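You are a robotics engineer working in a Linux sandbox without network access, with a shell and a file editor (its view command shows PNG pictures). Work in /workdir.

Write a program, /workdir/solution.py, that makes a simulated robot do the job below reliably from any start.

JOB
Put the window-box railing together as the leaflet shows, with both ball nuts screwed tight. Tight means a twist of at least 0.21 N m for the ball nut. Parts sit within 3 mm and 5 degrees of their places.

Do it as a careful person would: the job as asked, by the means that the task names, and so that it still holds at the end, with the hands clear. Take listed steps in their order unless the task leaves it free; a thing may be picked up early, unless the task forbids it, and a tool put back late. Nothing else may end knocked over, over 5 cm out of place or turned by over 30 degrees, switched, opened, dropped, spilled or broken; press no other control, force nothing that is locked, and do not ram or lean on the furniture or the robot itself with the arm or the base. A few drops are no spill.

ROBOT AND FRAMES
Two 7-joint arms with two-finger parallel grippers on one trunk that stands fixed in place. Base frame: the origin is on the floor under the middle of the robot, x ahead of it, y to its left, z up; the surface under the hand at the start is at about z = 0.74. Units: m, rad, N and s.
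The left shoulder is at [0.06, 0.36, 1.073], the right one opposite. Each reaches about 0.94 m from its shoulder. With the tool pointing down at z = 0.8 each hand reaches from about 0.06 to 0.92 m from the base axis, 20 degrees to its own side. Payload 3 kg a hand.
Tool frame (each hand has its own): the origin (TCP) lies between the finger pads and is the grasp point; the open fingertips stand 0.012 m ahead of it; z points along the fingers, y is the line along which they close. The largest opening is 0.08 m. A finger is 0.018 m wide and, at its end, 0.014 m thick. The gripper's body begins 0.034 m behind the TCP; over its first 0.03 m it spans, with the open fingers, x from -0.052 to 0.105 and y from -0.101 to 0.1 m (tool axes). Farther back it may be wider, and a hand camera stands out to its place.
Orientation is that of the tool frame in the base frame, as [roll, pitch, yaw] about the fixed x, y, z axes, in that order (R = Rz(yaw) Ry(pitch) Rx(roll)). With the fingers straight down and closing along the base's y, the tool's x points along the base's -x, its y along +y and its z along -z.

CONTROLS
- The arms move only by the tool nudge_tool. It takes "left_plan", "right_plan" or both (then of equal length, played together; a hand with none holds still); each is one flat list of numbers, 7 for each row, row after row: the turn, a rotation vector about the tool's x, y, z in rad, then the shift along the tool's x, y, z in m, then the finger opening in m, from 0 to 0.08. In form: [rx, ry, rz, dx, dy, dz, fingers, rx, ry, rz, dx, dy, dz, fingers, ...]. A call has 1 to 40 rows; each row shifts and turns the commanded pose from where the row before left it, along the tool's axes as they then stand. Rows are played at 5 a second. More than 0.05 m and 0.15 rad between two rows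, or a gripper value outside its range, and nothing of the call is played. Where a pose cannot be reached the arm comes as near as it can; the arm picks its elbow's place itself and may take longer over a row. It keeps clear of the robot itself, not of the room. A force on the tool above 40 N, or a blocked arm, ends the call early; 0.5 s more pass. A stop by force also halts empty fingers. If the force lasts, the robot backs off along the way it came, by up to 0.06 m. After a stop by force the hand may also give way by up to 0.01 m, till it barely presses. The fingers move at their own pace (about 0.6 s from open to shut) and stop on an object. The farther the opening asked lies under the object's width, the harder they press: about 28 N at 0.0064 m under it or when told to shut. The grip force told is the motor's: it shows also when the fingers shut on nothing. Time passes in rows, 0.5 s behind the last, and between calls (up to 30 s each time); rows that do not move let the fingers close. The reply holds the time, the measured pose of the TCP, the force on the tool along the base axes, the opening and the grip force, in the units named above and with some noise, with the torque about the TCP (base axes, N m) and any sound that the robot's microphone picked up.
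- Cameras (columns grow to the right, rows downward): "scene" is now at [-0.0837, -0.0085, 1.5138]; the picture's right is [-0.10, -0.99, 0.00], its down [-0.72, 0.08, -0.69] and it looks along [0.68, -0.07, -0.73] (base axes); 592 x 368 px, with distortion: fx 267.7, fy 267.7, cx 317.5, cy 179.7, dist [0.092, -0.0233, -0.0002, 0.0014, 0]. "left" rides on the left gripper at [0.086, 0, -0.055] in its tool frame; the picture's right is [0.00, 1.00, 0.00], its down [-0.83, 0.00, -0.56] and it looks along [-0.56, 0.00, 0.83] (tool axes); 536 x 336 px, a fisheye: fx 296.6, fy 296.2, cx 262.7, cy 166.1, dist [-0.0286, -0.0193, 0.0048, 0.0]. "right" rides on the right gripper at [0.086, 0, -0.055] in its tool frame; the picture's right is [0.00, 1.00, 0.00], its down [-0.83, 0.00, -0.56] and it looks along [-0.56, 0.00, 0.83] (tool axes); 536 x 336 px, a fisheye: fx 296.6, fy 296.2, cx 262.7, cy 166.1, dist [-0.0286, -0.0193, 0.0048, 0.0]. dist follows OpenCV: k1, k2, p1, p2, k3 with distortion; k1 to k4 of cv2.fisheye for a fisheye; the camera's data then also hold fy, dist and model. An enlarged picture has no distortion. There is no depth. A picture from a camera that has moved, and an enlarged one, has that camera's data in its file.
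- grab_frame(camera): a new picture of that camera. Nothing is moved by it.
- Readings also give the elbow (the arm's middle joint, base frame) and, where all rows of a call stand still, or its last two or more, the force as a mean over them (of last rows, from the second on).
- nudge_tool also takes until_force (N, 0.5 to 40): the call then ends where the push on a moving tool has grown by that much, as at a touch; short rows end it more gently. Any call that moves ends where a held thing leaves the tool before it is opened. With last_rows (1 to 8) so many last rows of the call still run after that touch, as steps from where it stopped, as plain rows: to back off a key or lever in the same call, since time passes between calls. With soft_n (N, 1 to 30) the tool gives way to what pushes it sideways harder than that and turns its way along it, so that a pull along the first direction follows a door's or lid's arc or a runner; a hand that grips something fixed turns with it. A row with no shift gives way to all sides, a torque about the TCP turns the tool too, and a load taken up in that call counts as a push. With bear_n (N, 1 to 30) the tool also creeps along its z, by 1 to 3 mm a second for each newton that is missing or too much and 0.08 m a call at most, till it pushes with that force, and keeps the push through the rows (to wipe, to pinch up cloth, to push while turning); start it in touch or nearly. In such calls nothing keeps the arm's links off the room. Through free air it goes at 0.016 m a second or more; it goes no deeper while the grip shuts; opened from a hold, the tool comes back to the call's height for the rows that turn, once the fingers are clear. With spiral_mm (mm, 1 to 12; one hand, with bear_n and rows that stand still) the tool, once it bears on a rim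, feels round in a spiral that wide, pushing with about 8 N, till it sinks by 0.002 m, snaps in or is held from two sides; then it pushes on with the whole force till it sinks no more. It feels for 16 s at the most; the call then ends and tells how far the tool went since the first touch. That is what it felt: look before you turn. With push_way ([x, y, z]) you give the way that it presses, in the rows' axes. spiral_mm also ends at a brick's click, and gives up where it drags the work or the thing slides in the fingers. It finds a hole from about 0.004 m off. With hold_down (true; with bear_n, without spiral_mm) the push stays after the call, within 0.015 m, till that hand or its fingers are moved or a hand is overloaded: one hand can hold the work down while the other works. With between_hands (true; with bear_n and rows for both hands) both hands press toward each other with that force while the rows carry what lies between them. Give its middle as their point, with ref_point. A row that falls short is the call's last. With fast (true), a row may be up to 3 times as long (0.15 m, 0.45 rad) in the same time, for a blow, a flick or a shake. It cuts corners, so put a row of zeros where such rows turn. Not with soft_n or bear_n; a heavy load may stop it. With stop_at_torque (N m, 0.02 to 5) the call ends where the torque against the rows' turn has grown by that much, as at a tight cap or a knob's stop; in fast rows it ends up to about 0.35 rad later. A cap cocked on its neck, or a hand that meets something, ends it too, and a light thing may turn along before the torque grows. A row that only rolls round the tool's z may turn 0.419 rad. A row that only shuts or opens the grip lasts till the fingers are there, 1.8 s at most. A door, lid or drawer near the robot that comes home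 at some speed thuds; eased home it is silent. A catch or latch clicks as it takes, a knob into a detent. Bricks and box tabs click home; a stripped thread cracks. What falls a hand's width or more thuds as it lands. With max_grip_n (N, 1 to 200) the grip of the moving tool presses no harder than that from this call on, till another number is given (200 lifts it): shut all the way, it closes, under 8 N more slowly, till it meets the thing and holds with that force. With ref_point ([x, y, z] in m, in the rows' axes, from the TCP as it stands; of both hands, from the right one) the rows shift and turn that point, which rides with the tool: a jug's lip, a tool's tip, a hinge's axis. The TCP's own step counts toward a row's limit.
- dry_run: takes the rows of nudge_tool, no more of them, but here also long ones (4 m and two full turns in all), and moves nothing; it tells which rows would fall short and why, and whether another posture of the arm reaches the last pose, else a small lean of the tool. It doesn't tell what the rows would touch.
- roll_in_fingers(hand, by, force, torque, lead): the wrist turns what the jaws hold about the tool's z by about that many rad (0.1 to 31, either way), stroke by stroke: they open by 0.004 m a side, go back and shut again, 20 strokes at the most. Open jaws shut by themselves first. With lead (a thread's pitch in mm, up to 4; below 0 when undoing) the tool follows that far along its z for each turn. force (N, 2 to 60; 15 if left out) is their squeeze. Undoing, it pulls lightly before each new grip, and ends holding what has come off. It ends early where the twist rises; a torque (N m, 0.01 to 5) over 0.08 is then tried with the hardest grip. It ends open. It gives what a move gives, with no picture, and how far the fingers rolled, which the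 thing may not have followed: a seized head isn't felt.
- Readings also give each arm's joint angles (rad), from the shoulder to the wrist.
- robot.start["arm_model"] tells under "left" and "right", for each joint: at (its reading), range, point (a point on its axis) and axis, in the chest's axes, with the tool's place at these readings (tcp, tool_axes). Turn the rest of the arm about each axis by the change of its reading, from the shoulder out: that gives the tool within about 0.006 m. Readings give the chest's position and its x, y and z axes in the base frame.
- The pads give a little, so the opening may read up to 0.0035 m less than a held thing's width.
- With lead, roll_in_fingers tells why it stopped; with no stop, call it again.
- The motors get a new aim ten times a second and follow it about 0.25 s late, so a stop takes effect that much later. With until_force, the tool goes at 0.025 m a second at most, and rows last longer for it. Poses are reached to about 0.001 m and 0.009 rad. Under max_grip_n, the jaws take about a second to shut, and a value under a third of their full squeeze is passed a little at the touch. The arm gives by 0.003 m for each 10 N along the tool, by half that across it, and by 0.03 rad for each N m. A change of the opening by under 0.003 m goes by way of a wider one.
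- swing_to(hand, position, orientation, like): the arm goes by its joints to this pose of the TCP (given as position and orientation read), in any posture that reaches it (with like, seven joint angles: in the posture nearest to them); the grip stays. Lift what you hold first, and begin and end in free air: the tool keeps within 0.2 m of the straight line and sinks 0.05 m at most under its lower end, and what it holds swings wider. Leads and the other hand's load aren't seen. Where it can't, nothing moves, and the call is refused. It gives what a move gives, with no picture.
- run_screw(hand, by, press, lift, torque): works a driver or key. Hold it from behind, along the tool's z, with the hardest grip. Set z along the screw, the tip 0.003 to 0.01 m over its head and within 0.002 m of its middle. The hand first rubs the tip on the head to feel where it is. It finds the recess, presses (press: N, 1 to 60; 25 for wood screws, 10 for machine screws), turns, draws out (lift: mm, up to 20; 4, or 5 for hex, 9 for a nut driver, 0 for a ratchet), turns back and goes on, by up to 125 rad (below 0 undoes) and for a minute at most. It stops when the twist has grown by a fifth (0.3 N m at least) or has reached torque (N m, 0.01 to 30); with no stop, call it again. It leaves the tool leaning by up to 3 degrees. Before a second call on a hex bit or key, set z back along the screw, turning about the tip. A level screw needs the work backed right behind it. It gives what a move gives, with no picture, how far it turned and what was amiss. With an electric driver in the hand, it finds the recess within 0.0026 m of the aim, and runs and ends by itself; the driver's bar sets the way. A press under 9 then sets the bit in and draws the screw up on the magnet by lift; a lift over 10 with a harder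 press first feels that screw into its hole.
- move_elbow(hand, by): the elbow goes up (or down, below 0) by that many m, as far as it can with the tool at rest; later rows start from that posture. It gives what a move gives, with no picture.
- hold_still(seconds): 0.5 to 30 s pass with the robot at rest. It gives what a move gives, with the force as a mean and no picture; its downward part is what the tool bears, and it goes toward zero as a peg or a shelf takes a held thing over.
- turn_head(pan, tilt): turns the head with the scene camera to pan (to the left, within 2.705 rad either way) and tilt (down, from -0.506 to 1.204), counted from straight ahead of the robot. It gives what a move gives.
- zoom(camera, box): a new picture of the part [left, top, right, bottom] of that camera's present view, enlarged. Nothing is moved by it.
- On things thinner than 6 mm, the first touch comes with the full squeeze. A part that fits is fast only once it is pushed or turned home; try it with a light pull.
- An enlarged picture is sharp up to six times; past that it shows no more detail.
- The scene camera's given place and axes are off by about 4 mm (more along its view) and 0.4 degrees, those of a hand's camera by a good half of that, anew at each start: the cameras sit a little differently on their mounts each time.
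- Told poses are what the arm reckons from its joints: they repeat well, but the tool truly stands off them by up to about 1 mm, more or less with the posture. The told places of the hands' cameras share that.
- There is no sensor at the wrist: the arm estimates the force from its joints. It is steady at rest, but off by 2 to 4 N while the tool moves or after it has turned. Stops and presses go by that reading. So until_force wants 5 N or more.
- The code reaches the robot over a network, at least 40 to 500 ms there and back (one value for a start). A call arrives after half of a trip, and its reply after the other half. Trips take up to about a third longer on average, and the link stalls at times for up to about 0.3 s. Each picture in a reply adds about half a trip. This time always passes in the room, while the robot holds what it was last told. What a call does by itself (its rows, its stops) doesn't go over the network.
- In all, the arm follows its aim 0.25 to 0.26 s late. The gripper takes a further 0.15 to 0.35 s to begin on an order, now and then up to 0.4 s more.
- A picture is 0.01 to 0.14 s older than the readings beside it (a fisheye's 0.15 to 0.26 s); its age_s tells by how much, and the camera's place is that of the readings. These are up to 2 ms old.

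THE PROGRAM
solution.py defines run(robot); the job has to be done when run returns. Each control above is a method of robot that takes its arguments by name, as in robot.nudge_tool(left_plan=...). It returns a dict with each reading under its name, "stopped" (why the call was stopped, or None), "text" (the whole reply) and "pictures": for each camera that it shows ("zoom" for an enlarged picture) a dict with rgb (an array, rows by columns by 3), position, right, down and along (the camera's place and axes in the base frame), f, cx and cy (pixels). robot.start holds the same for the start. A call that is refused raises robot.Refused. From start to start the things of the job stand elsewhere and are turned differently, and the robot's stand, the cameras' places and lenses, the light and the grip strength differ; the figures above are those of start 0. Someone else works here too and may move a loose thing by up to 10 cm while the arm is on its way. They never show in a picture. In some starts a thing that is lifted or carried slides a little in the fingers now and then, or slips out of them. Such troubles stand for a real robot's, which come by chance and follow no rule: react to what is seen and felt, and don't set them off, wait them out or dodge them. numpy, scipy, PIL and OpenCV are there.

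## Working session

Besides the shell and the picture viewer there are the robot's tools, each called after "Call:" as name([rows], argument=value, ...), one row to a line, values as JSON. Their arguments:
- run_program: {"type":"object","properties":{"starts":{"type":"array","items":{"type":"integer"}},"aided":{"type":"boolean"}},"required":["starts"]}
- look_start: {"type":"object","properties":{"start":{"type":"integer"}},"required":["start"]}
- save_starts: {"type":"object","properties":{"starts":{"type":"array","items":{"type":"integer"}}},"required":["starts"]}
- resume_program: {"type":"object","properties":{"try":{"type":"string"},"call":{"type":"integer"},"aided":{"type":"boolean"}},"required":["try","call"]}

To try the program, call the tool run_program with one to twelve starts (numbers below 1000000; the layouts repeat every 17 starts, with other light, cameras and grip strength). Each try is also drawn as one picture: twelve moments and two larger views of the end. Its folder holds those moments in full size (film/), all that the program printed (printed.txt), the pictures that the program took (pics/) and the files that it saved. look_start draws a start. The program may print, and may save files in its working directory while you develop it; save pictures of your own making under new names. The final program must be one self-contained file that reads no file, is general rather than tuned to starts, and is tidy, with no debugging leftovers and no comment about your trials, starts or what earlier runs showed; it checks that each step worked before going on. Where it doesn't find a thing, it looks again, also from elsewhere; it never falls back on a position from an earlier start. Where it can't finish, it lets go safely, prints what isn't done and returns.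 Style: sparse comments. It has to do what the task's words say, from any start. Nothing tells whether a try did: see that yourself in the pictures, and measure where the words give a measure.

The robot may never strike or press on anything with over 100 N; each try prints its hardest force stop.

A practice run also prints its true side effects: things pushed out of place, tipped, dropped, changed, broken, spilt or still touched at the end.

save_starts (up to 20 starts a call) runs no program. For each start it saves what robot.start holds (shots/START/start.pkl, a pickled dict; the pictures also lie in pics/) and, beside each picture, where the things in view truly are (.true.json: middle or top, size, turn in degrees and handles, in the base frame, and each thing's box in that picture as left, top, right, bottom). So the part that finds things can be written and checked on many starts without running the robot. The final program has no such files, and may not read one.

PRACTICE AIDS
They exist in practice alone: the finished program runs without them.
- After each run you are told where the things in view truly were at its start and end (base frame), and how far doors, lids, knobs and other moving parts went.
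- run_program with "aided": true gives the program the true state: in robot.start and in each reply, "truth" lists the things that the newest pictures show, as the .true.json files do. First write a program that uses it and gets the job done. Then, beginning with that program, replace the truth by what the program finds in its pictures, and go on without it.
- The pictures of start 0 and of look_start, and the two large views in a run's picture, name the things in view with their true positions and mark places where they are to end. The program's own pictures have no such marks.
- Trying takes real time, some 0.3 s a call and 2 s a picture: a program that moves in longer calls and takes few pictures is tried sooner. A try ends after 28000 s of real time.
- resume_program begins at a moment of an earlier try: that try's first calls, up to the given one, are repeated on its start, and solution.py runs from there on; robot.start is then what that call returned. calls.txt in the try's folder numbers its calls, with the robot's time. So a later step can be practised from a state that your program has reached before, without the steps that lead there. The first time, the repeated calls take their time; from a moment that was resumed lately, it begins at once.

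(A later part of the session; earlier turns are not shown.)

```bash
cd /workdir && cat src/d_arm.py src/e_plan.py
```

```text
# ---------------------------------------------------------------- arms

OPEN = 0.08
ZOOM_LIMIT = 0.13


class Trouble(Exception):
    """A step did not go as planned; a part may have gone astray near some place."""

    def __init__(self, words, part=None, near=None):
        super().__init__(words)
        self.part, self.spot = part, near

    @property
    def near(self):
        return self.part.middle if self.spot is None and self.part else self.spot


def hand_pose(p, yaw=0.0, lean=0.0):
    """Fingers down, the camera on the robot's side at yaw 0; lean swings the fingers away from the camera."""
    return frame(p, Z * yaw) @ frame(rot=-Y * lean) @ frame(rot=Y * np.pi)


def finger_shape(width):
    solids = []
    for side in (1, -1):
        def slab(z, inner, outer, half):
            return [(x, side * (width / 2 + y), z) for x in (-half, half) for y in (inner, outer)]
        solids += [slab(0.012, 0, 0.014, 0.009) + slab(-0.007, 0, 0.016, 0.0095),
                   slab(-0.007, 0.009, 0.016, 0.0095) + slab(-0.036, 0.018, 0.027, 0.0105)]
    return Shape(solids)


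class Arm:
    def __init__(self, robot, name):
        self.robot, self.name = robot, name
        start = robot.start
        model = start['arm_model'][name]
        chest = frame(start['chest position'], np.array(start['chest axes']).T)
        self.zero, self.limits = np.array(model['at']), np.array(model['range'])
        self.points = apply(chest, model['point'])
        self.axes = np.array(model['axis']) @ chest[:3, :3].T
        self.axes /= norm(self.axes, axis=1, keepdims=True)
        self.tool = chest @ frame(model['tcp'], Rotation.from_matrix(np.array(model['tool_axes']).T).as_matrix())
        self.side = np.sign(self.points[0, 1])
        self.opening, self.rested, self.parked = OPEN, True, False
        self.held = self.grip = self.clasp = self.origin = None
        self.note(start)
        self.lens = start['pictures'][name]
        self.camera = inv(self.pose) @ View(self.lens).told
        self.mount = np.eye(4)

    def note(self, reply):
        n = self.name
        self.pose = frame(reply[n + '_position'], Rotation.from_euler('xyz', reply[n + '_orientation']).as_matrix())
        self.joints, self.width = np.array(reply[n + '_joint angles']), reply[n + '_width']
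        self.force = np.array(reply[n + '_wrist_force'])
        return reply

    def forward(self, q):
        """The tool's pose and each joint's point and axis."""
        T, points, axes = np.eye(4), [], []
        for point, axis, angle in zip(self.points, self.axes, q - self.zero):
            points.append(T[:3, :3] @ point + T[:3, 3])
            axes.append(T[:3, :3] @ axis)
            R = cv2.Rodrigues(axis * angle)[0]
            T = T @ frame(point - R @ point, R)
        return T @ self.tool, np.array(points), np.array(axes)

    def solve(self, T, near=None):
        """Joint angles for the tool pose T with the elbow up, or swung out as in near; None if there are none."""
        out = T[:3, 3] - 0.2 * T[:3, 2] - self.points[0]
        if norm(out) > 0.81 or np.hypot(out[0], out[1] + 2 * self.points[0, 1]) < 0.26:
            return None
        if near is None:
            near = np.array([np.arctan2(out[1], out[0]) * self.axes[0, 2], 0.2, 0, 1.8, 0, 1.2, 0])
            now, _, axes = self.forward(near)
            near[6] = wrap(yaw_of(T) - yaw_of(now)) * np.sign(axes[6, 2])
        q, free = near * 1.0, [0, 1, 3, 4, 5, 6]
        for _ in range(25):
            now, points, axes = self.forward(q)
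            miss = np.r_[T[:3, 3] - now[:3, 3], 0.3 * cv2.Rodrigues(T[:3, :3] @ now[:3, :3].T)[0].ravel()]
            if norm(miss) < 2e-4:
                q[6] = wrap(q[6] - self.limits[6].mean()) + self.limits[6].mean()
                fits = (q > self.limits[:, 0] + 0.08) & (q < self.limits[:, 1] - 0.08)
                return q if fits.all() and q[3] > 0.68 else None
            J = np.c_[np.cross(axes, now[:3, 3] - points), 0.3 * axes].T[:, free]
            change = np.linalg.solve(J.T @ J + 1e-4 * np.eye(6), J.T @ miss)
            q[free] += change * min(1, 0.5 / np.abs(change).max())
            q[3] = max(q[3], 0.55)
        return None

    def links(self, q):
        """The tool's pose, and capsules (end, end, radius) round the forearm and wrist."""
        T, points, axes = self.forward(q)
        wrist, elbow, across, down = points[5], points[3], -self.side * axes[5], T[:3, 2]
        along = axes[4] * np.sign(axes[4] @ (wrist - elbow))
        knuckle = T[:3, 3] - 0.207 * down
        return T, [(wrist - 0.384 * along, wrist - 0.2 * along, 0.062),
                   (elbow - 0.06 * across, elbow + 0.06 * across, 0.065),
                   (wrist - 0.2 * along + 0.05 * across, wrist + 0.085 * across, 0.05),
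                   (wrist - 0.01 * across, wrist + 0.085 * across, 0.055), (wrist, knuckle, 0.052),
                   (knuckle - 0.04 * down, knuckle + 0.07 * down, 0.05)]

    def call(self, control, **arguments):
        self.rested = control == 'hold_still'
        reply = self.note(getattr(self.robot, control)(**arguments))
        if self.held and self.width < self.clasp - 0.007:
            part, self.held = self.held, None
            raise Trouble(f'a {part.kind} slipped out of the fingers', part, self.pose[:3, 3])
        return reply

    def stages(self, a, b):
        """Postures on the way from a to b, so close that between them the tool keeps near the straight line.

        Where it would not, swing_to takes a detour of its own that is blind to the work."""
        P = np.array([self.forward(q)[0][:3, 3] for q in np.linspace(a, b, 9)])
        if norm(P - np.linspace(P[0], P[-1], 9), axis=1).max() < 0.14 and P[:, 2].min() > P[::8, 2].min() - 0.03:
            return [b]
        return self.stages(a, (a + b) / 2) + self.stages((a + b) / 2, b)

    def swing(self, q):
        """Goes by the joints to the posture q; where that is refused, row by row."""
        for like in self.stages(self.joints, q):
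            T = self.forward(like)[0]
            try:
                stopped = self.call('swing_to', hand=self.name, position=T[:3, 3].tolist(), like=like.tolist(),
                                    orientation=Rotation.from_matrix(T[:3, :3]).as_euler('xyz').tolist())['stopped']
            except self.robot.Refused:
                way = np.linspace(self.joints, like, int(np.abs(like - self.joints).max() / 0.5) + 2)[1:]
                stopped = self.move(*(self.forward(posture)[0] for posture in way))
            if stopped:
                raise Trouble('the arm was stopped on its way')

    def play(self, rows, **options):
        reply = None
        for i in range(0, len(rows), 40):
            reply = self.call('nudge_tool', **{self.name + '_plan': np.ravel(rows[i:i + 40]).tolist()}, **options)
            if reply['stopped']:
                break
        return reply

    def follow(self, path, **options):
        """Goes through the poses, a row for each; gives the reason if it was stopped."""
        steps = [inv(a) @ b for a, b in zip([self.pose] + path, path)]
        return self.play([[*rotvec(s), *s[:3, 3], self.opening] for s in steps], **options)['stopped']

    def move(self, *poses, step=0.03, **options):
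        path = []
        for A, B in zip((self.pose, *poses), poses):
            n = max(1, int(np.ceil(max(norm((B - A)[:3, 3]) / step, norm(rotvec(inv(A) @ B)) / 0.13))))
            path += [between(A, B, i / n) for i in range(1, n + 1)]
        return self.follow(path, **options)

    def go(self, *poses, step=0.045):
        """A move through free air."""
        if self.move(*poses, step=step):
            raise Trouble('the arm was stopped on its way')

    def home_in(self, T, point=(0, 0, 0), within=0.0005):
        """Goes to T and corrects till the point, given in the tool's frame, is truly at its place."""
        for _ in range(5):
            stopped = self.move(T)
            if stopped or (norm((apply(self.pose, point) - apply(T, point))[:2]) < within
                           and norm(rotvec(inv(self.pose) @ T)) < 0.012):
                return stopped

    def set_fingers(self, opening, **options):
        self.opening = opening
        self.play([[0, 0, 0, 0, 0, 0, opening]] * 2, **options)

    def eye_pose(self, point, distance, yaw=0.0, lean=0.0):
        """The tool pose from which the camera looks at point."""
        T = hand_pose((0, 0, 0), yaw, lean)
        return shifted(T, np.array(point) - apply(T @ self.camera, Z * distance))

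    def look(self, points, margin=0.01):
        """An enlarged picture of the points and their surroundings."""
        if not self.rested:
            self.call('hold_still', seconds=0.5)
        q = apply(inv(self.pose @ self.camera), np.atleast_2d(points))
        pad = margin / norm(q, axis=1).min()
        radius = np.hypot(q[:, 0], q[:, 1]) + 1e-9
        angle = np.minimum(np.arctan2(radius, q[:, 2]), 1.2)
        bent = angle * np.polyval([*self.lens['dist'][::-1], 1], angle ** 2)
        uv = q[:, :2] * (bent / radius)[:, None]
        middle, half = (uv.min(0) + uv.max(0)) / 2, np.maximum(np.ptp(uv, axis=0) / 2 + pad, ZOOM_LIMIT)
        size = np.array(self.lens['rgb'].shape[1::-1])
        low, high = ((middle + s * half) * self.lens['f'] + (self.lens['cx'], self.lens['cy']) for s in (-1, 1))
        low = np.clip(low, 0, size - 40)
        high = np.clip(high, low + 40, size)
        pic = self.robot.zoom(camera=self.name, box=[int(v) for v in (*low, *high)])['pictures']['zoom']
        view = View(pic, self.mount)
        view.tool = view.told @ inv(self.camera)
        view.hand = view.blockers = [(finger_shape(self.width), view.tool)]
        return view


# ---------------------------------------------------------------- planning

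PALM = np.array([[(-0.021, -0.102, -0.1), (0.021, 0.102, -0.034)], [(-0.032, -0.09, -0.1), (0.032, 0.09, -0.07)],
                 [(-0.053, -0.018, -0.09), (-0.02, 0.018, -0.046)], [(0.02, -0.015, -0.095), (0.094, 0.015, -0.049)],
                 [(0.02, -0.015, -0.085), (0.106, 0.015, -0.06)], [(-0.048, 0, -0.15), (0.03, 0.092, -0.1)],
                 [(-0.01, -0.102, -0.125), (0.01, 0, -0.1)]])
PALM_CORNERS = np.array([corner for box in PALM for corner in itertools.product(*box.T)])
TIPS = np.array([(-0.009, 0, 0.012), (0.009, 0, 0.012)])
LEANS = [0, 0.15, -0.15, 0.3, -0.3, 0.42, -0.42, 0.55, -0.55, -0.7, -0.85]
SLANT, PADS, MOST_DROP, PEEK = -1.2, 0.007, 0.06, 0.06

# source and goal are the part's poses as the grasp sees them; grasp is the tool's pose in that frame.
Move = namedtuple('Move', 'cost arm grasp goal part source opening', defaults=(None, None, None))


def hand_boxes(opening, load=None):
    """Boxes round the hand, its fingers and what it holds, in the tool's frame."""
    w = opening / 2
    finger = np.array([[(-0.009, w, -0.007), (0.009, w + 0.0145, 0.012)],
                       [(-0.01, w + 0.005, -0.02), (0.01, w + 0.021, -0.007)],
                       [(-0.0105, w + 0.005, -0.036), (0.0105, w + 0.027, -0.02)]])
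    boxes = [PALM, finger, np.sort(finger * (1, -1, 1), axis=1)]
    if load is not None:
        for piece in np.array_split(load[np.argsort(load[:, np.argmax(np.ptp(load, axis=0))])], 4):
            boxes.append([[piece.min(0), piece.max(0)]])
    return np.concatenate(boxes)


def cloud(things):
    return np.vstack([np.zeros((0, 3))] + [apply(thing.pose, thing.shape.dots) for thing in things])


def gap(arm, q, boxes, dots):
    """The arm's least distance from the dots and the table at the joint angles q, exact up to 0.04 m."""
    T, capsules = arm.links(q)
    P = apply(inv(T), dots)
    P = P[((P > boxes.min((0, 1)) - 0.04) & (P < boxes.max((0, 1)) + 0.04)).all(1)]
    least = min(box_gap(P, boxes), apply(T, PALM_CORNERS)[:, 2].min() - TABLE - 0.002)
    for a, b, radius in capsules:
        P = dots[dots[:, 2] > min(a[2], b[2]) - radius - 0.05] - a
        along = np.clip(P @ (b - a) / ((b - a) @ (b - a)), 0, 1)
        least = min(least, norm(P - along[:, None] * (b - a), axis=1).min(initial=1) - radius - 0.01,
                    min(a[2], b[2]) - radius - TABLE)
    return least


def path_gap(arm, postures, boxes, dots, enough=0.0):
    """The least gap on the way through the postures, or the first one found under enough."""
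    least = 1
    for a, b in zip(postures, postures[1:]):
        length = norm(arm.forward(a)[0][:3, 3] - arm.forward(b)[0][:3, 3]) + 0.15 * np.abs(a - b).max()
        for t in np.linspace(0, 1, int(length / 0.025) + 2):
            least = min(least, gap(arm, a + t * (b - a), boxes, dots))
            if least < enough:
                return least
    return least


def postures_for(arm, poses, near=None):
    """Joint angles for the poses, if one leads smoothly to the next."""
    postures = [near]
    for T in poses:
        q = arm.solve(T, postures[-1])
        if q is None or (postures[-1] is not None and np.abs(q - postures[-1]).max() > 2):
            return None
        postures.append(q)
    return postures[1:]


def path_cost(arm, poses, boxes, dots):
    """What speaks against taking the hand through the poses; infinite where it can't be done."""
    postures = postures_for(arm, poses)
    least = path_gap(arm, postures, boxes, dots, 0.0028) if postures else 0
    if least < 0.0028:
        return np.inf
    q, across = postures[0], -arm.side * poses[0][1, 3]
    return (40 * max(0, 0.014 - least) + 0.03 * (q[6] - arm.limits[6].mean()) ** 2 + 1.5 * max(0, 0.95 - q[3])
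            + max(0, across - 0.1))


def raised(grasp, rests):
    """The grasp drawn up till the fingertips clear the table in each of the part's rests."""
    for rest in rests:
        grasp = shifted(grasp, rest[2, :3] * max(0, TABLE + 0.002 - apply(rest @ grasp, TIPS)[:, 2].min()))
    return grasp


def grasp_for(kind, lean, side=1, rests=(upright(0, 0),)):
    """A grasp that closes along the part's x."""
    return raised(hand_pose(Z * KIT[kind].hold, side * np.pi / 2, lean) @ frame(-Z * 0.004), rests)


def variants(kind, T):
    return [T @ frame(rot=Z * 2 * np.pi * k / KIT[kind].turns) for k in range(KIT[kind].turns)]


def overlook(arm, T):
    """The tool pose T drawn back along the fingers till it is above the work, or a little where that is too far."""
    high = T @ frame(Z * max((1.0 - T[2, 3]) * T[2, 2] ** 2, 0.09) / T[2, 2])
    return high if arm.solve(high) is not None else T @ frame(-Z * PEEK)


def slanted(grasp, share=1.0):
    """The grasp turned about the pads towards a slant at which the hand can pass down beside a post."""
    turn = share * (SLANT - np.arctan2(grasp[1, 2], -grasp[2, 2]))
    return frame(Z * PADS, X * turn) @ frame(-Z * PADS) @ grasp


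def lift_for(move):
    if move.goal is None:
        return PICKET_LENGTH + 0.02
    return 0.05 if move.part.kind == 'picket' and not move.part.fallen else 0.015


def by_cost(moves):
    return sorted((move for move in moves if move.cost < np.inf), key=lambda move: move.cost)


def fittings(arm, kind, entry, grasp, dots):
    """Ways to put a part on, given its pose at the entry. A view across the railing is the best."""
    kit, moves = KIT[kind], []
    for T in variants(kind, entry):
        deep = shifted(T, -Z * kit.depth)
        poses = [deep @ grasp, shifted(T, Z * 0.025) @ grasp]
        if 'collar' in kind:
            if T[0, 1] > 0.5:
                continue
            low = shifted(T, Z * (kit.seat + MOST_DROP - kit.entry))
            poses = [low @ slanted(grasp)] + [deep @ slanted(grasp, share) for share in (1, 0.5)] + poses
        cost = path_cost(arm, poses, hand_boxes(kit.width + 0.01), dots)
        moves.append(Move(cost + 0.15 * abs(T[1, 1]), arm, grasp, T))
    return by_cost(moves)


def ways_to_fit(arms, kind, entry, dots):
    """The easiest of them for each arm and lean. The rail and the nuts want an upright hand."""
    return [move._replace(cost=move.cost + 1.5 * abs(lean) + 0.1 * arm.parked)
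            for arm in arms for lean in (LEANS[:1] if kind in ('rail', 'ball nut') else LEANS[:-1])
            for move in fittings(arm, kind, entry, grasp_for(kind, lean), dots)[:1]]


def fitting_moves(puts, part):
    """Moves that take a part straight to its place. A fallen picket is taken by either end, to hang upright."""
    if not part.fallen:
        return [move._replace(part=part, source=source, opening=KIT[part.kind].width)
                for move in puts for source in variants(part.kind, part.pose)]
    arms = {move.arm for move in puts if part.kind == 'picket'}
    ends = [(part.pose, part.tilt), (part.pose @ frame(Z * PICKET_LENGTH, Y * np.pi), np.pi - part.tilt)]
    return [Move(1.5 * abs(lean) + 0.1 * arm.parked, arm, grasp_for('picket', lean - side * tilt, side, [source]),
                 None, part, source, KIT['picket'].width)
            for arm in arms for source, tilt in ends for side in (1, -1) for lean in LEANS[:5]]


def shifting_moves(arms, part):
    """Moves that leave a part as it rests, with the goal at the origin. The fingers may turn it or push it aside."""
    kit, corners, moves = KIT[part.kind], part.corners, []
    rest = resting(part.kind, min(kit.rests, key=lambda tilt: abs(tilt - part.tilt)))
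    middle = part.middle if part.fallen else apply(part.pose, Z * kit.hold)
    length = np.ptp(part.shape.corners[:, 2]) * part.fallen
    for turn, along, aside in itertools.product(np.arange(24) * np.pi / 12, {0, 0.2, -0.2}, (0, 0.017, -0.017)):
        yaw, skew = yaw_of(part.pose) + np.pi / 2 + turn, wrap(turn, np.pi / 2)
        point, across = middle + along * length * part.pose[:3, 2], hand_pose(middle, yaw)[:3, 1]
        width = 2 * np.abs((corners - point) @ across - aside).max()
        if width <= OPEN - 0.01 and (length or not along):
            source = shifted(part.spun(skew), across * ((point - middle) @ across + aside))
            for lean in LEANS[:1] if part.kind == 'rail' else LEANS:
                grasp = inv(source) @ hand_pose(point + across * aside, yaw, lean) @ frame(-Z * 0.004)
                grasp = raised(grasp, (source, shifted(rest, Z * TABLE)))
                cost = (1.5 * abs(lean) + 3 * abs(along)
                        + 55 * min(abs(width - kit.width), 0.01) + 10 * max(0, width - kit.width))
                moves += [Move(cost + 0.1 * arm.parked, arm, grasp, rest, part, source, width) for arm in arms]
    return moves


def righting_moves(arms, part):
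    """Moves that tip a fallen part towards upright, with the goal at the origin."""
    rest, moves = resting(part.kind, max(KIT[part.kind].rights, part.tilt - 1.5)), []
    sources = [T for T in variants(part.kind, part.pose) if abs(T[2, 0]) < 0.2 and T[2, 1] > -0.2]
    for arm, source, side, lean in itertools.product(arms, sources, (1, -1), LEANS):
        grasp = grasp_for(part.kind, lean - side * part.tilt, side, (source, shifted(rest, Z * TABLE)))
        drop = max(0, 0.006 - apply(rest @ grasp, PALM_CORNERS)[:, 2].min())
        if drop < 0.008:
            moves.append(Move(abs(lean) + 30 * drop + 0.1 * arm.parked, arm, grasp, shifted(rest, Z * drop),
                              part, source, KIT[part.kind].width))
    return moves


def easiest(moves, dots, limit=np.inf, slack=0.0):
    """The moves whose picks can be made at a cost within the slack of the best, with the fingers' opening."""
    found = []
    for move in by_cost(moves):
        T = move.source @ move.grasp
        if move.cost < limit and postures_for(move.arm, [T, shifted(T, Z * lift_for(move))]):
            over = overlook(move.arm, T)
            for spare, penalty in ((0.02, 0), (0.01, 0.1)):
                opening = min(move.opening + spare, OPEN)
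                cost = path_cost(move.arm, [T, over], hand_boxes(opening), dots)
                if move.cost + cost < limit and norm((over - T)[:3, 3]) < PEEK + 0.01:
                    way_out = way_up(move.arm, over, move.arm.solve(over), 1.04, hand_boxes(opening), dots)
                    cost += 0.6 if way_out else np.inf
                if move.cost + cost + penalty < limit:
                    found.append(move._replace(cost=move.cost + cost + penalty, opening=opening))
                    limit = min(limit, found[-1].cost + slack)
                    if cost < 0.3:
                        break
    return [move for move in by_cost(found) if move.cost <= limit]


def set_down_cost(move, goal, dots):
    T = goal @ move.grasp
    return path_cost(move.arm, [shifted(T, Z * 0.04), T, T @ frame(-Z * 0.055)],
                     hand_boxes(move.opening - 0.008), dots)


def way_up(arm, T, q, height, boxes, dots):
    """A pose with the hand at the height, straight away from T through free air, and its joint angles."""
    if height <= T[2, 3] + 0.003:
        return T, q
    inward = (arm.points[0] - T[:3, 3]) * (1, 1, 0)
    inward /= norm(inward)
    enough = min(0.004, gap(arm, q, boxes, dots) - 0.001)
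    for way in (Z, T[:3, 2] / T[2, 2], Z + 0.3 * inward, Z + 0.6 * inward, Z + inward):
        poses = [shifted(T, way * t * (height - T[2, 3])) for t in (0.5, 1)]
        postures = postures_for(arm, poses, q)
        if postures and path_gap(arm, [q] + postures, boxes, dots, enough) >= enough:
            return poses[1], postures[1]
    return None


def high_route(arm, T, q, boxes, dots):
    """Rises as far as needed, swings over and comes down to T: the swing's first pose, last pose and posture."""
    for room, height in itertools.product((0.025, 0.008), (0, 1.0, 1.04, 1.08, 1.13, 1.18, 1.23, 1.28)):
        start = way_up(arm, arm.pose, arm.joints, height, boxes, dots)
        end = way_up(arm, T, q, height, boxes, dots)
        if start and end and path_gap(arm, [start[1], end[1]], boxes, dots, room) >= room:
            return start[0], *end
    return None


def low_route(arm, T, q, boxes, dots, inland):
    """Poses that keep a load low, round a corner if need be. They rise just before T, far from the table's edges."""
    here, there = arm.pose[:3, 3], T[:3, 3]
    corners = np.array([corner for box in boxes for corner in itertools.product(*box.T)])
    turns = [arm.pose[:3, :3], T[:3, :3], (frame(rot=Z * (np.pi - yaw_of(T))) @ T)[:3, :3]]
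    last, last_room = (*there, 1), np.clip(gap(arm, q, boxes, dots) - 0.001, 0.005, 0.012)

    @functools.cache
    def posture(node):
        return arm.solve(frame(node[:3], turns[node[3]]))

    @functools.cache
    def leg(start, end):
        a, b, room = posture(start), posture(end), last_room if end == last else 0.012
        if a is None or b is None or gap(arm, b, boxes, dots) < room:
            return None
        poses = [frame((1 - t) * np.array(start[:3]) + t * np.array(end[:3]), arm.forward(a + t * (b - a))[0][:3, :3])
                 for t in np.linspace(0, 1, int(np.abs(a - b).max() / 0.4) + 2)[1:]]
        postures = min(apply(U, corners)[:, 2].min() for U in poses) > TABLE + 0.015 and postures_for(arm, poses, a)
        return poses if postures and path_gap(arm, [a] + postures, boxes, dots, room) >= room else None

    spots = [here, there] + [there + r * np.array([np.cos(a), np.sin(a), 0])
                             for r in (0.06, 0.085, 0.11, 0.14, 0.2) for a in np.arange(12) * np.pi / 6]
    bends = [here] + [here - X * ahead for ahead in (0.07, 0.14, 0.21, 0.28) if inland(here - X * ahead) > 0.07]
    routes, clearance = [], apply(arm.pose, corners)[:, 2].min() - TABLE
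    for height, risk in ((0.035, 0.2), (0.075, 0.25), (0.11, 0.33), (0.2, 0.75), (0.3, 0.95)):
        start = way_up(arm, arm.pose, arm.joints, here[2] + height - clearance, boxes, dots)
        for spot, bend, turn in itertools.product(spots, bends, (1, 2)) if start else ():
            first, z = (*start[0][:3, 3], 0), start[0][2, 3]
            cost = (norm((spot - there)[:2]) + risk * (norm((spot - bend)[:2]) + norm(bend - here) + 0.1)
                    + 0.01 * turn + 2 * np.clip(spot[0] - there[0], 0, 0.07) + 2 * max(0, 0.15 - inland(spot)))
            rest = [(*spot[:2], z, turn), (*spot[:2], max(z, there[2]), turn), last]
            routes += [(cost, [first] + rest)] if bend is here else [
                (cost + 0.01 + 2 * max(0, 0.12 - inland(bend)), [first, (*bend[:2], z, k)] + rest) for k in (turn, 0)]
    for _, nodes in sorted(routes):
        legs = [(a, b) for a, b in zip(nodes, nodes[1:]) if a != b]
        if all(leg(*ends) for ends in legs[::-1]):
            return [frame(nodes[0][:3], turns[0])] + [U for ends in legs for U in leg(*ends)][:-1] + [T]
    return None


def retreat(arm, boxes, dots):
    """A pose a little farther up, on the way that leaves the hand the most room."""
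    inward = (arm.points[0] - arm.pose[:3, 3]) * (1, 1, 0)
    ways = [Z, Z - arm.pose[:3, 2], Z + inward / norm(inward), 0.3 * Z - arm.pose[:3, 2]]
    ways = [0.1 * way / norm(way) for way in ways]
    return shifted(arm.pose, max(ways, key=lambda way: min(
        0.02, *(box_gap(apply(inv(shifted(arm.pose, t * way)), dots), boxes) for t in (0.1, 0.25, 0.5, 0.75, 1)))))
```

```bash
cd /workdir && sed -n 1,380p src/f_job.py
```

```text
# ---------------------------------------------------------------- the job

SURVEY = {'right': [(-0.1, -0.22), (-0.1, -0.46), (0.11, -0.46), (0.13, -0.2), (0.15, -0.03)],
          'left': [(-0.1, 0.05), (-0.1, 0.42), (0.11, 0.36), (0.15, 0.08)]}
TWIST = 0.27
PATIENCE = 25
HANDLE, HANDLE_OPENING = hand_pose((0, 0, 0.078), np.pi, SLANT) @ frame(-Z * 0.002), 0.026
SLIDES = [(-0.07, 0, 0), (-0.11, 0, 0), (0.06, 0, 0), (0.09, 0, 0), (0, 0.07, 0), (0, -0.07, 0)]


class Job:
    def __init__(self, robot):
        self.robot = robot
        self.arms = [Arm(robot, 'right'), Arm(robot, 'left')]
        self.base = self.rack = self.leaflet = self.table = self.shore = self.bare = self.home = None
        self.loose, self.fitted, self.grasps, self.doubts = [], {}, [], []

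    # ---- what is where

    def things(self, but=()):
        everything = [self.base, self.rack, self.leaflet, *self.loose, *self.fitted.values()]
        return [thing for thing in everything if thing is not None and thing not in but]

    def railing(self):
        return [self.base, *self.fitted.values()]

    def shift_railing(self, change):
        for thing in self.railing():
            thing.pose = change @ thing.pose

    def obstacles(self, part=None):
        return cloud(self.things([part]))

    def place(self, kind, y, level='seat'):
        return self.base.pose @ frame((0, y, getattr(KIT[kind], level)))

    def inland(self, point):
        """How far a point is from the table's edges."""
        return self.shore[tuple(np.clip((point[:2] - CORNER) / CELL, 0, np.array(CELLS) - 1).astype(int))]

    def missing(self):
        have = [thing.kind for thing in self.things()]
        lacking = {kind: len(KIT[kind].places) - have.count(kind) for kind in KIT}
        return {kind: count for kind, count in lacking.items() if count > 0}

    def is_new(self, thing):
        core = thing.shape.bounds.mean(1) + 0.7 * (thing.shape.bounds - thing.shape.bounds.mean(1))
        return thing.kind in self.missing() and box_gap(apply(inv(thing.pose), self.obstacles()), core) > 0

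    def is_gone(self, view, part):
        self.prepare([view], [part])
        return part.kind != 'picket' and view.shows(part) > 0.5 and likeness([view], part) < 0.2

    def prepare(self, views, but=()):
        prepare(views, table_grid(self.base.pose[:2, 3] if self.base else (0.62, 0), (0.21, 0.5)), self.things(but))
        return views

    def scene_views(self, pan, tilt):
        self.robot.turn_head(pan=pan, tilt=tilt)
        self.robot.hold_still(seconds=0.5)
        lens = self.robot.start['pictures']['scene']
        boxes = [np.array([left, -0.4, left + 0.9, 0.4]) * lens['f'] + [lens['cx'], lens['cy']] * 2
                 for left in (-0.7, -0.2)]
        return self.prepare([View(self.robot.zoom(camera='scene', box=[int(v) for v in box])['pictures']['zoom'])
                             for box in boxes])

    def find_work(self):
        """Finds the base and the leaflet with the head's camera."""
        for pan, tilt in ((0, 0.72), (-0.2, 0.62), (0.2, 0.85), (0.45, 0.7), (-0.45, 0.75)):
            views = self.scene_views(pan, tilt)
            if self.base is None:
                self.base = next((base for score, base in find(views, 'base', 3) if score > 0.5), None)
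            pose, support = max((find_leaflet(view) for view in views), key=lambda found: found[1])
            if self.leaflet is None and support > 0.35:
                self.leaflet = Thing('leaflet', pose)
            if self.base and self.leaflet:
                return
        if self.base is None:
            raise Trouble('the base is not in sight')

    def survey_view(self, arm, spot, distance=0.45):
        for lean in (-0.3, -0.15, 0, 0.15, 0.3):
            T = arm.eye_pose((*spot[:2], TABLE), distance, 0, lean)
            T = shifted(T, Z * max(0, 1.07 - T[2, 3]))
            if arm.solve(T) is not None:
                arm.opening = OPEN
                self.travel(arm, T)
                return [arm.look((*spot[:2], TABLE), 0.2)]
        return []

    def get_bearings(self, arm):
        """Looks over the arm's side of the table, and at the base from all round to calibrate the hand's camera."""
        views = sum((self.survey_view(arm, apply(self.base.pose, (*spot, 0))) for spot in SURVEY[arm.name]), [])
        base, _ = settle([v for v in views if v.shows(self.base) > 0.3], self.base, 0.021, 0.003, (-0.02, 0, 0.02))
        y, close = arm.side * POSTS[1], []
        post = [(0, y, STUD_TOP), (0, y, 0.02), (0, 0.65 * y, TUBE_TOP)]
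        for yaw, lean in ((0, 0.35), (1.2, 0), (0, 0), (-1.2, 0), (-2.4, 0)):
            T = hand_pose(apply(base, (0, y, 0.3)), yaw * arm.side, lean)
            if arm.solve(T) is not None:
                self.travel(arm, T)
                close.append(arm.look(apply(base, post), 0.015))
        arm.mount, base, support = calibrate(close + views, base)
        if support < 0.5:
            raise Trouble('the base cannot be measured')
        self.base.pose = base
        return views

    def measure_leaflet(self, views):
        """The hands' pictures tell its place far better than the head's."""
        showing = [v for v in views if self.leaflet and v.shows(self.leaflet) > 0.1]
        if showing:
            pose, support = settle(showing, self.leaflet, 0.054, 0.003, np.arange(-0.12, 0.121, 0.015))
            if support > 0.4:
                self.leaflet.pose = pose

    def find_pickets(self, views):
        """Finds the rack and the pickets that stand in it."""
        if 'picket' in self.missing() and not any(part.kind == 'picket' for part in self.loose):
            found = find(self.prepare(views, [self.rack]), 'rack', 2, self.table)
            self.rack = next((rack for score, rack in found if score > 0.3), self.rack)
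        for x in SLOTS if self.rack and 'picket' in self.missing() else ():
            picket = Thing('picket', self.rack.pose @ frame((x, 0, SLOT_FLOOR)))
            if all(norm(picket.middle - other.middle) > 0.02 for other in self.loose):
                showing = [v for v in self.prepare(views) if v.shows(picket) > 0.4]
                if showing:
                    pose = search(showing, picket.shape, [picket.pose], 0.009, 0.0015)
                    picket.pose, support = refine(showing, picket.shape, pose, (0.002, 0.002, 0, 0.01, 0.01, 0))
                    if support > 0.5 and likeness(showing, picket) > 0.2 and 'picket' in self.missing():
                        self.loose.append(picket)

    def survey(self):
        for arm in self.arms:
            self.park(arm)
        self.find_work()
        views = sum((self.get_bearings(arm) for arm in self.arms), [])
        self.measure_leaflet(self.prepare(views, [self.leaflet]))
        self.table = table_cells(layer(self.prepare(views), 'table', 0), self.base.pose[:2, 3])
        self.shore = cv2.distanceTransform(self.table.astype(np.uint8), cv2.DIST_L2, 3) * CELL
        self.find_pickets(views)
        for kinds in (['rail'], ['post collar', 'ball nut', 'picket collar', 'finial']):
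            self.prepare(views)
            found = sum((find(views, kind, len(KIT[kind].places) + 3, self.table) for kind in kinds), [])
            for score, thing in sorted(found, key=lambda f: -f[0]):
                if score > 0.45 and self.is_new(thing):
                    self.loose.append(thing)
        self.bare = layer(self.prepare(views), 'table', 0) * self.table
        self.look_round(self.rack.middle if self.rack and 'picket' in self.missing() else self.base.middle)

    def find_base_again(self):
        """Measures the base anew, in case it has been moved with all that is on it."""
        arm = min(self.arms, key=lambda arm: arm.parked)
        views = sum((self.survey_view(arm, apply(self.base.pose, (-0.03, y, 0)), 0.5) for y in (-0.1, 0.1)), [])
        pose, support = settle(self.prepare(views, [self.base]), self.base, 0.012, 0.003, (-0.02, 0, 0.02))
        if support < 0.5:
            found = find(self.prepare(views, self.railing()), 'base', 2, self.table)
            pose = next((base.pose for score, base in found if score > 0.4), self.base.pose)
        half_turn = frame(rot=Z * np.pi * (abs(yaw_of(inv(self.base.pose) @ pose)) > 2))
        self.shift_railing(pose @ half_turn @ inv(self.base.pose))

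    def inspect(self, arm, thing, views):
        """Close pictures settle how a thing lies that the wide ones showed; gives a score and the thing."""
        if thing.kind != 'picket':
            return identify(self.prepare([arm.look(thing.corners, 0.025)]), thing)
        ends = self.prepare([arm.look(apply(thing.pose, Z * z), 0.02) for z in (0, PICKET_LENGTH)])
        thing.pose, support = refine(views + ends, thing.shape, thing.pose, (0.003, 0.002, 0.004, 0.02, 0.02, 0), 0.005,
                                     frame(Z * PICKET_LENGTH / 2))
        return support, thing

    def find_rail(self, arm, views):
        """Where the pictures show a stretch of the rail, looks at its two ends and adds it; tells whether it did."""
        for score, rail in find(self.prepare(views), 'rail', 2, self.table)[:1]:
            if score > 0.3:
                ends = sum((self.survey_view(arm, apply(rail.pose, Y * y), 0.38) for y in (-0.17, 0.17)), [])
                found = find(self.prepare(views + ends), 'rail', 3, self.table)
                self.loose += [thing for score, thing in found[:1] if score > 0.4 and self.is_new(thing)]
        return 'rail' not in self.missing()

    def find_strays(self, arm, views):
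        """Adds the missing parts that the last picture shows, whichever way up they lie."""
        self.find_pickets(views)
        self.prepare(views)
        found = [f for kind, count in self.missing().items() for tilt in KIT[kind].rests
                 for f in find(views, kind, count + 2, self.table, tilt)]
        tried = []
        for score, thing in sorted(found, key=lambda f: -f[0]):
            again = any(other.kind == thing.kind and norm(other.middle - thing.middle) < 0.02 for other in tried)
            if score > 0.35 and not again and self.is_new(thing) and views[-1].shows(thing) > 0.6:
                tried.append(thing)
                score, thing = self.inspect(arm, thing, views)
                if score > 0.5 and self.is_new(thing):
                    self.loose.append(thing)

    def look_round(self, near, first=True):
        """Looks for missing parts, first where they were seen last, then all over the table.

        The rail comes first, since a stretch of it may pass for a collar."""
        nearest = min(self.arms, key=lambda arm: norm(arm.points[0] - near) + 0.15 * arm.parked)
        spots = [(arm, apply(self.base.pose, (*spot, 0))) for arm in self.arms for spot in SURVEY[arm.name]]
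        spots += [(arm, spot + (0.05, -0.07 * arm.side, 0)) for arm, spot in spots]
        spots.sort(key=lambda s: norm(s[1] - near) + 0.3 * (s[0] is not nearest))
        views = []
        for arm, spot in [(nearest, near + (0, side, 0)) for side in (0, 0.1, -0.1)] + spots:
            for view in self.survey_view(arm, spot, 0.38) if self.missing() else ():
                views = views[-2:] + [view]
                self.loose = [part for part in self.loose if not self.is_gone(view, part)]
                if 'rail' not in self.missing():
                    self.find_strays(arm, views)
                elif self.find_rail(arm, views) and first:
                    return self.look_round(near, False)

    # ---- getting about

    def park(self, arm):
        if not arm.parked:
            self.fly(arm, hand_pose((0.3, arm.side * 0.62, 1.15), arm.side * 0.6))
            arm.parked = True

    def travel(self, arm, T):
        for other in self.arms:
            if other is not arm:
                self.park(other)
        arm.parked = False
        self.fly(arm, T)

    def fly(self, arm, T):
        """Goes to T by a free route. After rising or drawing back it plans anew, since the elbow may have wandered."""
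        q = arm.solve(T)
        if q is None:
            raise Trouble('a place is out of reach')
        dots = self.obstacles(arm.held)
        load = None if arm.held is None else apply(arm.grip, arm.held.shape.dots)
        boxes = hand_boxes(max(arm.width, arm.opening), load)
        for _ in range(8):
            route = arm.held and low_route(arm, T, q, boxes, dots, self.inland)
            if route:
                return arm.go(*route, step=0.024)
            start, end, posture = high_route(arm, T, q, boxes, dots) or (None, None, None)
            if start is arm.pose:
                arm.swing(posture)
                if end is not T:
                    arm.go(T)
                return
            if start is None and arm.pose[2, 3] > 1.15:
                break
            arm.go(retreat(arm, boxes, dots) if start is None else start)
        raise Trouble('there is no free way for the arm')

    # ---- picking

    def aim(self, move):
        """Looks at the part from over it; gives its pose as the grasp sees it."""
        arm, part = move.arm, move.part
        view, = self.prepare([arm.look(part.corners, 0.02)], [part])
        before = part.pose
        if part.kind == 'picket':
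            spread = (0.002, 0, 0.002, 0, 0.02, 0) if part.fallen else (0.001, 0.001, 0, 0.01, 0.01, 0.02)
            part.pose, support = refine([view], part.shape, before, spread, 0.004)
        else:
            part.pose, support = settle([view], part, 0.006, 0.001, turns_to_try(part))
        if support < 0.45 or (likeness([view], part) < 0.15 and clarity(view, part) < 0.45):
            raise Trouble(f'a {part.kind} is not where it was', part)
        return part.pose @ inv(before) @ move.source

    def take(self, move):
        arm, part = move.arm, move.part
        self.grasps.append(move.source @ move.grasp)
        self.travel(arm, overlook(arm, move.source @ move.grasp))
        arm.opening = move.opening
        source = self.aim(move)
        T = source @ move.grasp
        arm.home_in(T @ frame(-Z * 0.05), within=0.003)
        for _ in range(6):
            before = norm(arm.pose[:3, 3] - T[:3, 3])
            arm.move(T, step=0.02, until_force=8)
            short = norm(arm.pose[:3, 3] - T[:3, 3])
            if short < 0.001 or short > before - 0.002:
                break
        if short < 0.004:
            arm.set_fingers(0, max_grip_n=8 if move.goal is None else 200)
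        width = np.ptp(apply(inv(move.grasp), part.shape.corners)[:, 1])
        if short >= 0.004 or not width - 0.006 < arm.width < move.opening - 0.006:
            arm.set_fingers(move.opening, max_grip_n=200)
            arm.move(overlook(arm, T))
            raise Trouble(f'the grasp missed a {part.kind}', part)
        arm.held, arm.clasp, arm.origin = part, min(width, arm.width), source
        arm.grip = inv(move.grasp @ frame(apply(inv(T), arm.pose[:3, 3]) * (1, 0, 1)))
        arm.go(shifted(arm.pose, Z * lift_for(move)), step=0.015)

    def measure(self, arm, view, swing=0.16):
        """Finds how the part sits in the fingers, where it may have slid or turned."""
        part, T = arm.held, view.tool @ arm.grip
        self.prepare([view], [part])
        pads, step = frame(Z * KIT[part.kind].hold), min(0.08, 0.004 / part.shape.size)
        starts = [T @ pads @ frame(rot=X * a) @ inv(pads) for a in np.arange(-swing, swing + 1e-3, step)]
        slid = search([view], part.shape, starts, 0.009, 0.0015, T[:3, 1:3].T)
        spread = (0.0006, 0.001, 0.001, 0.02, 0.004, 0.004)
        fits = [refine([view], part.shape, U, spread, 0.003, pads) for U in (T, slid)]
        part.pose, support = fits[int(fits[1][1] > fits[0][1] + 0.08)]
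        if support < 0.45 or clarity(view, part) < 0.25:
            raise Trouble(f'a {part.kind} cannot be made out in the fingers', part)
        arm.grip = inv(view.tool) @ part.pose

    def hang(self, move, y):
        """Lets a picket swing upright in the fingers and grips it firmly; gives the move that takes it on."""
        arm = move.arm
        for force in (5, 200):
            arm.set_fingers(0, max_grip_n=force)
        pads, up = Z * KIT['picket'].hold, (arm.pose @ arm.grip)[2]
        arm.grip = arm.grip @ frame(pads, X * np.arctan2(-up[1], up[2])) @ frame(-pads)
        self.measure(arm, arm.look(apply(arm.pose @ arm.grip, bar(0.07, 0, 0.13))), 0.7)
        moves = fittings(arm, 'picket', self.place('picket', y, 'entry'), inv(arm.grip), self.obstacles(move.part))
        if not moves:
            raise Trouble('a picket hangs too crooked', move.part)
        return moves[0]._replace(part=move.part)

    # ---- fitting

    def sight(self, arm, y):
        """Measures the part in the hand and, in the same picture, its place; gives the place's pose at the entry."""
        part = arm.held
        entry = self.place(part.kind, y, 'entry')
        target = self.fitted['picket', y] if part.kind in ('picket collar', 'finial') else self.base
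        view = arm.look(np.vstack([apply(arm.pose @ arm.grip, part.shape.corners),
                                   apply(entry, bar(0.02, -0.045 * (part.kind != 'picket'), 0))]), 0.004)
        self.measure(arm, view)
        self.prepare([view], [target])
        if target is self.base:
            point = np.array([0, y, KIT[part.kind].entry])
            spread, axes = (0.002, 0.002, 0, 0, 0, 0.002), frame(point)
        else:
            point = Z * PICKET_LENGTH
            spread, axes = (0.0005, 0.0005, 0, 0.012, 0.012, 0.02), frame()
        pose, support = refine([view], target.shape, target.pose, spread, 0.003, axes)
        if support < 0.4:
            raise Trouble(f'the place for a {part.kind} cannot be made out')
        return frame(apply(pose, point), entry[:3, :3])

    def insert(self, move, y):
        """Puts the part on as deep as the hand can from above; gives its pose at the entry."""
        arm, kind, kit = move.arm, move.part.kind, KIT[move.part.kind]
        turn = frame(rot=(inv(self.base.pose) @ move.goal)[:3, :3])
        aside = -0.055 * X * (kind == 'rail')
        beyond = 0.003 * (kit.entry - kit.depth < kit.seat + 0.001)
        within, doubt = (0.001, 0.008) if kind == 'picket' else (0.0005, 0.0025)
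        for attempt in range(4):
            above = shifted(self.place(kind, y, 'entry'), Z * 0.025 + aside) @ turn @ inv(arm.grip)
            if attempt:
                arm.go(above)
            else:
                self.travel(arm, above)
            entry = self.sight(arm, y) @ turn
            foot = arm.grip[:3, 3]
            arm.home_in(shifted(entry, Z * (doubt + 0.0015)) @ inv(arm.grip), foot, within)
            for step, force in ((0.005, 10), (0.002, 14)):
                arm.move(shifted(entry, -Z * (kit.depth + beyond)) @ inv(arm.grip), step=step, until_force=force)
                sunk = entry[2, 3] - apply(arm.pose, foot)[2]
                if sunk > kit.depth - doubt:
                    return entry
            arm.go(shifted(arm.pose, Z * (sunk + 0.025)), step=0.01)
        raise Trouble(f'a {kind} does not go on')

    def lower(self, arm):
        """Swings the hand, with a light grip, out from over the bar, and slides the collar down beside it."""
        part, grasp, start = arm.held, inv(arm.grip), arm.pose @ arm.grip
        arm.set_fingers(0, max_grip_n=5)
        arm.follow([shifted(start, -Z * 0.008 * min(t, 1)) @ slanted(grasp, t)
                    for t in (*np.linspace(0.04, 1.04, 26), 1.02, 1)])
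        arm.grip = inv(slanted(grasp))
        boxes, dots = hand_boxes(arm.width + 0.011), self.obstacles(part)
        for drop in np.arange(0, MOST_DROP + 0.001, 0.005):
            T = shifted(start, Z * (TABLE + TUBE_TOP + drop - start[2, 3])) @ slanted(grasp)
            q = arm.solve(T, arm.joints)
            if q is not None and gap(arm, q, boxes, dots) > 0.005:
                break
        arm.move(T, step=0.01, until_force=12, max_grip_n=10)

    def screw(self, arm, entry):
        """Runs the nut down its stud, and tries it with the hardest grip; tells whether it bore TWIST."""
```

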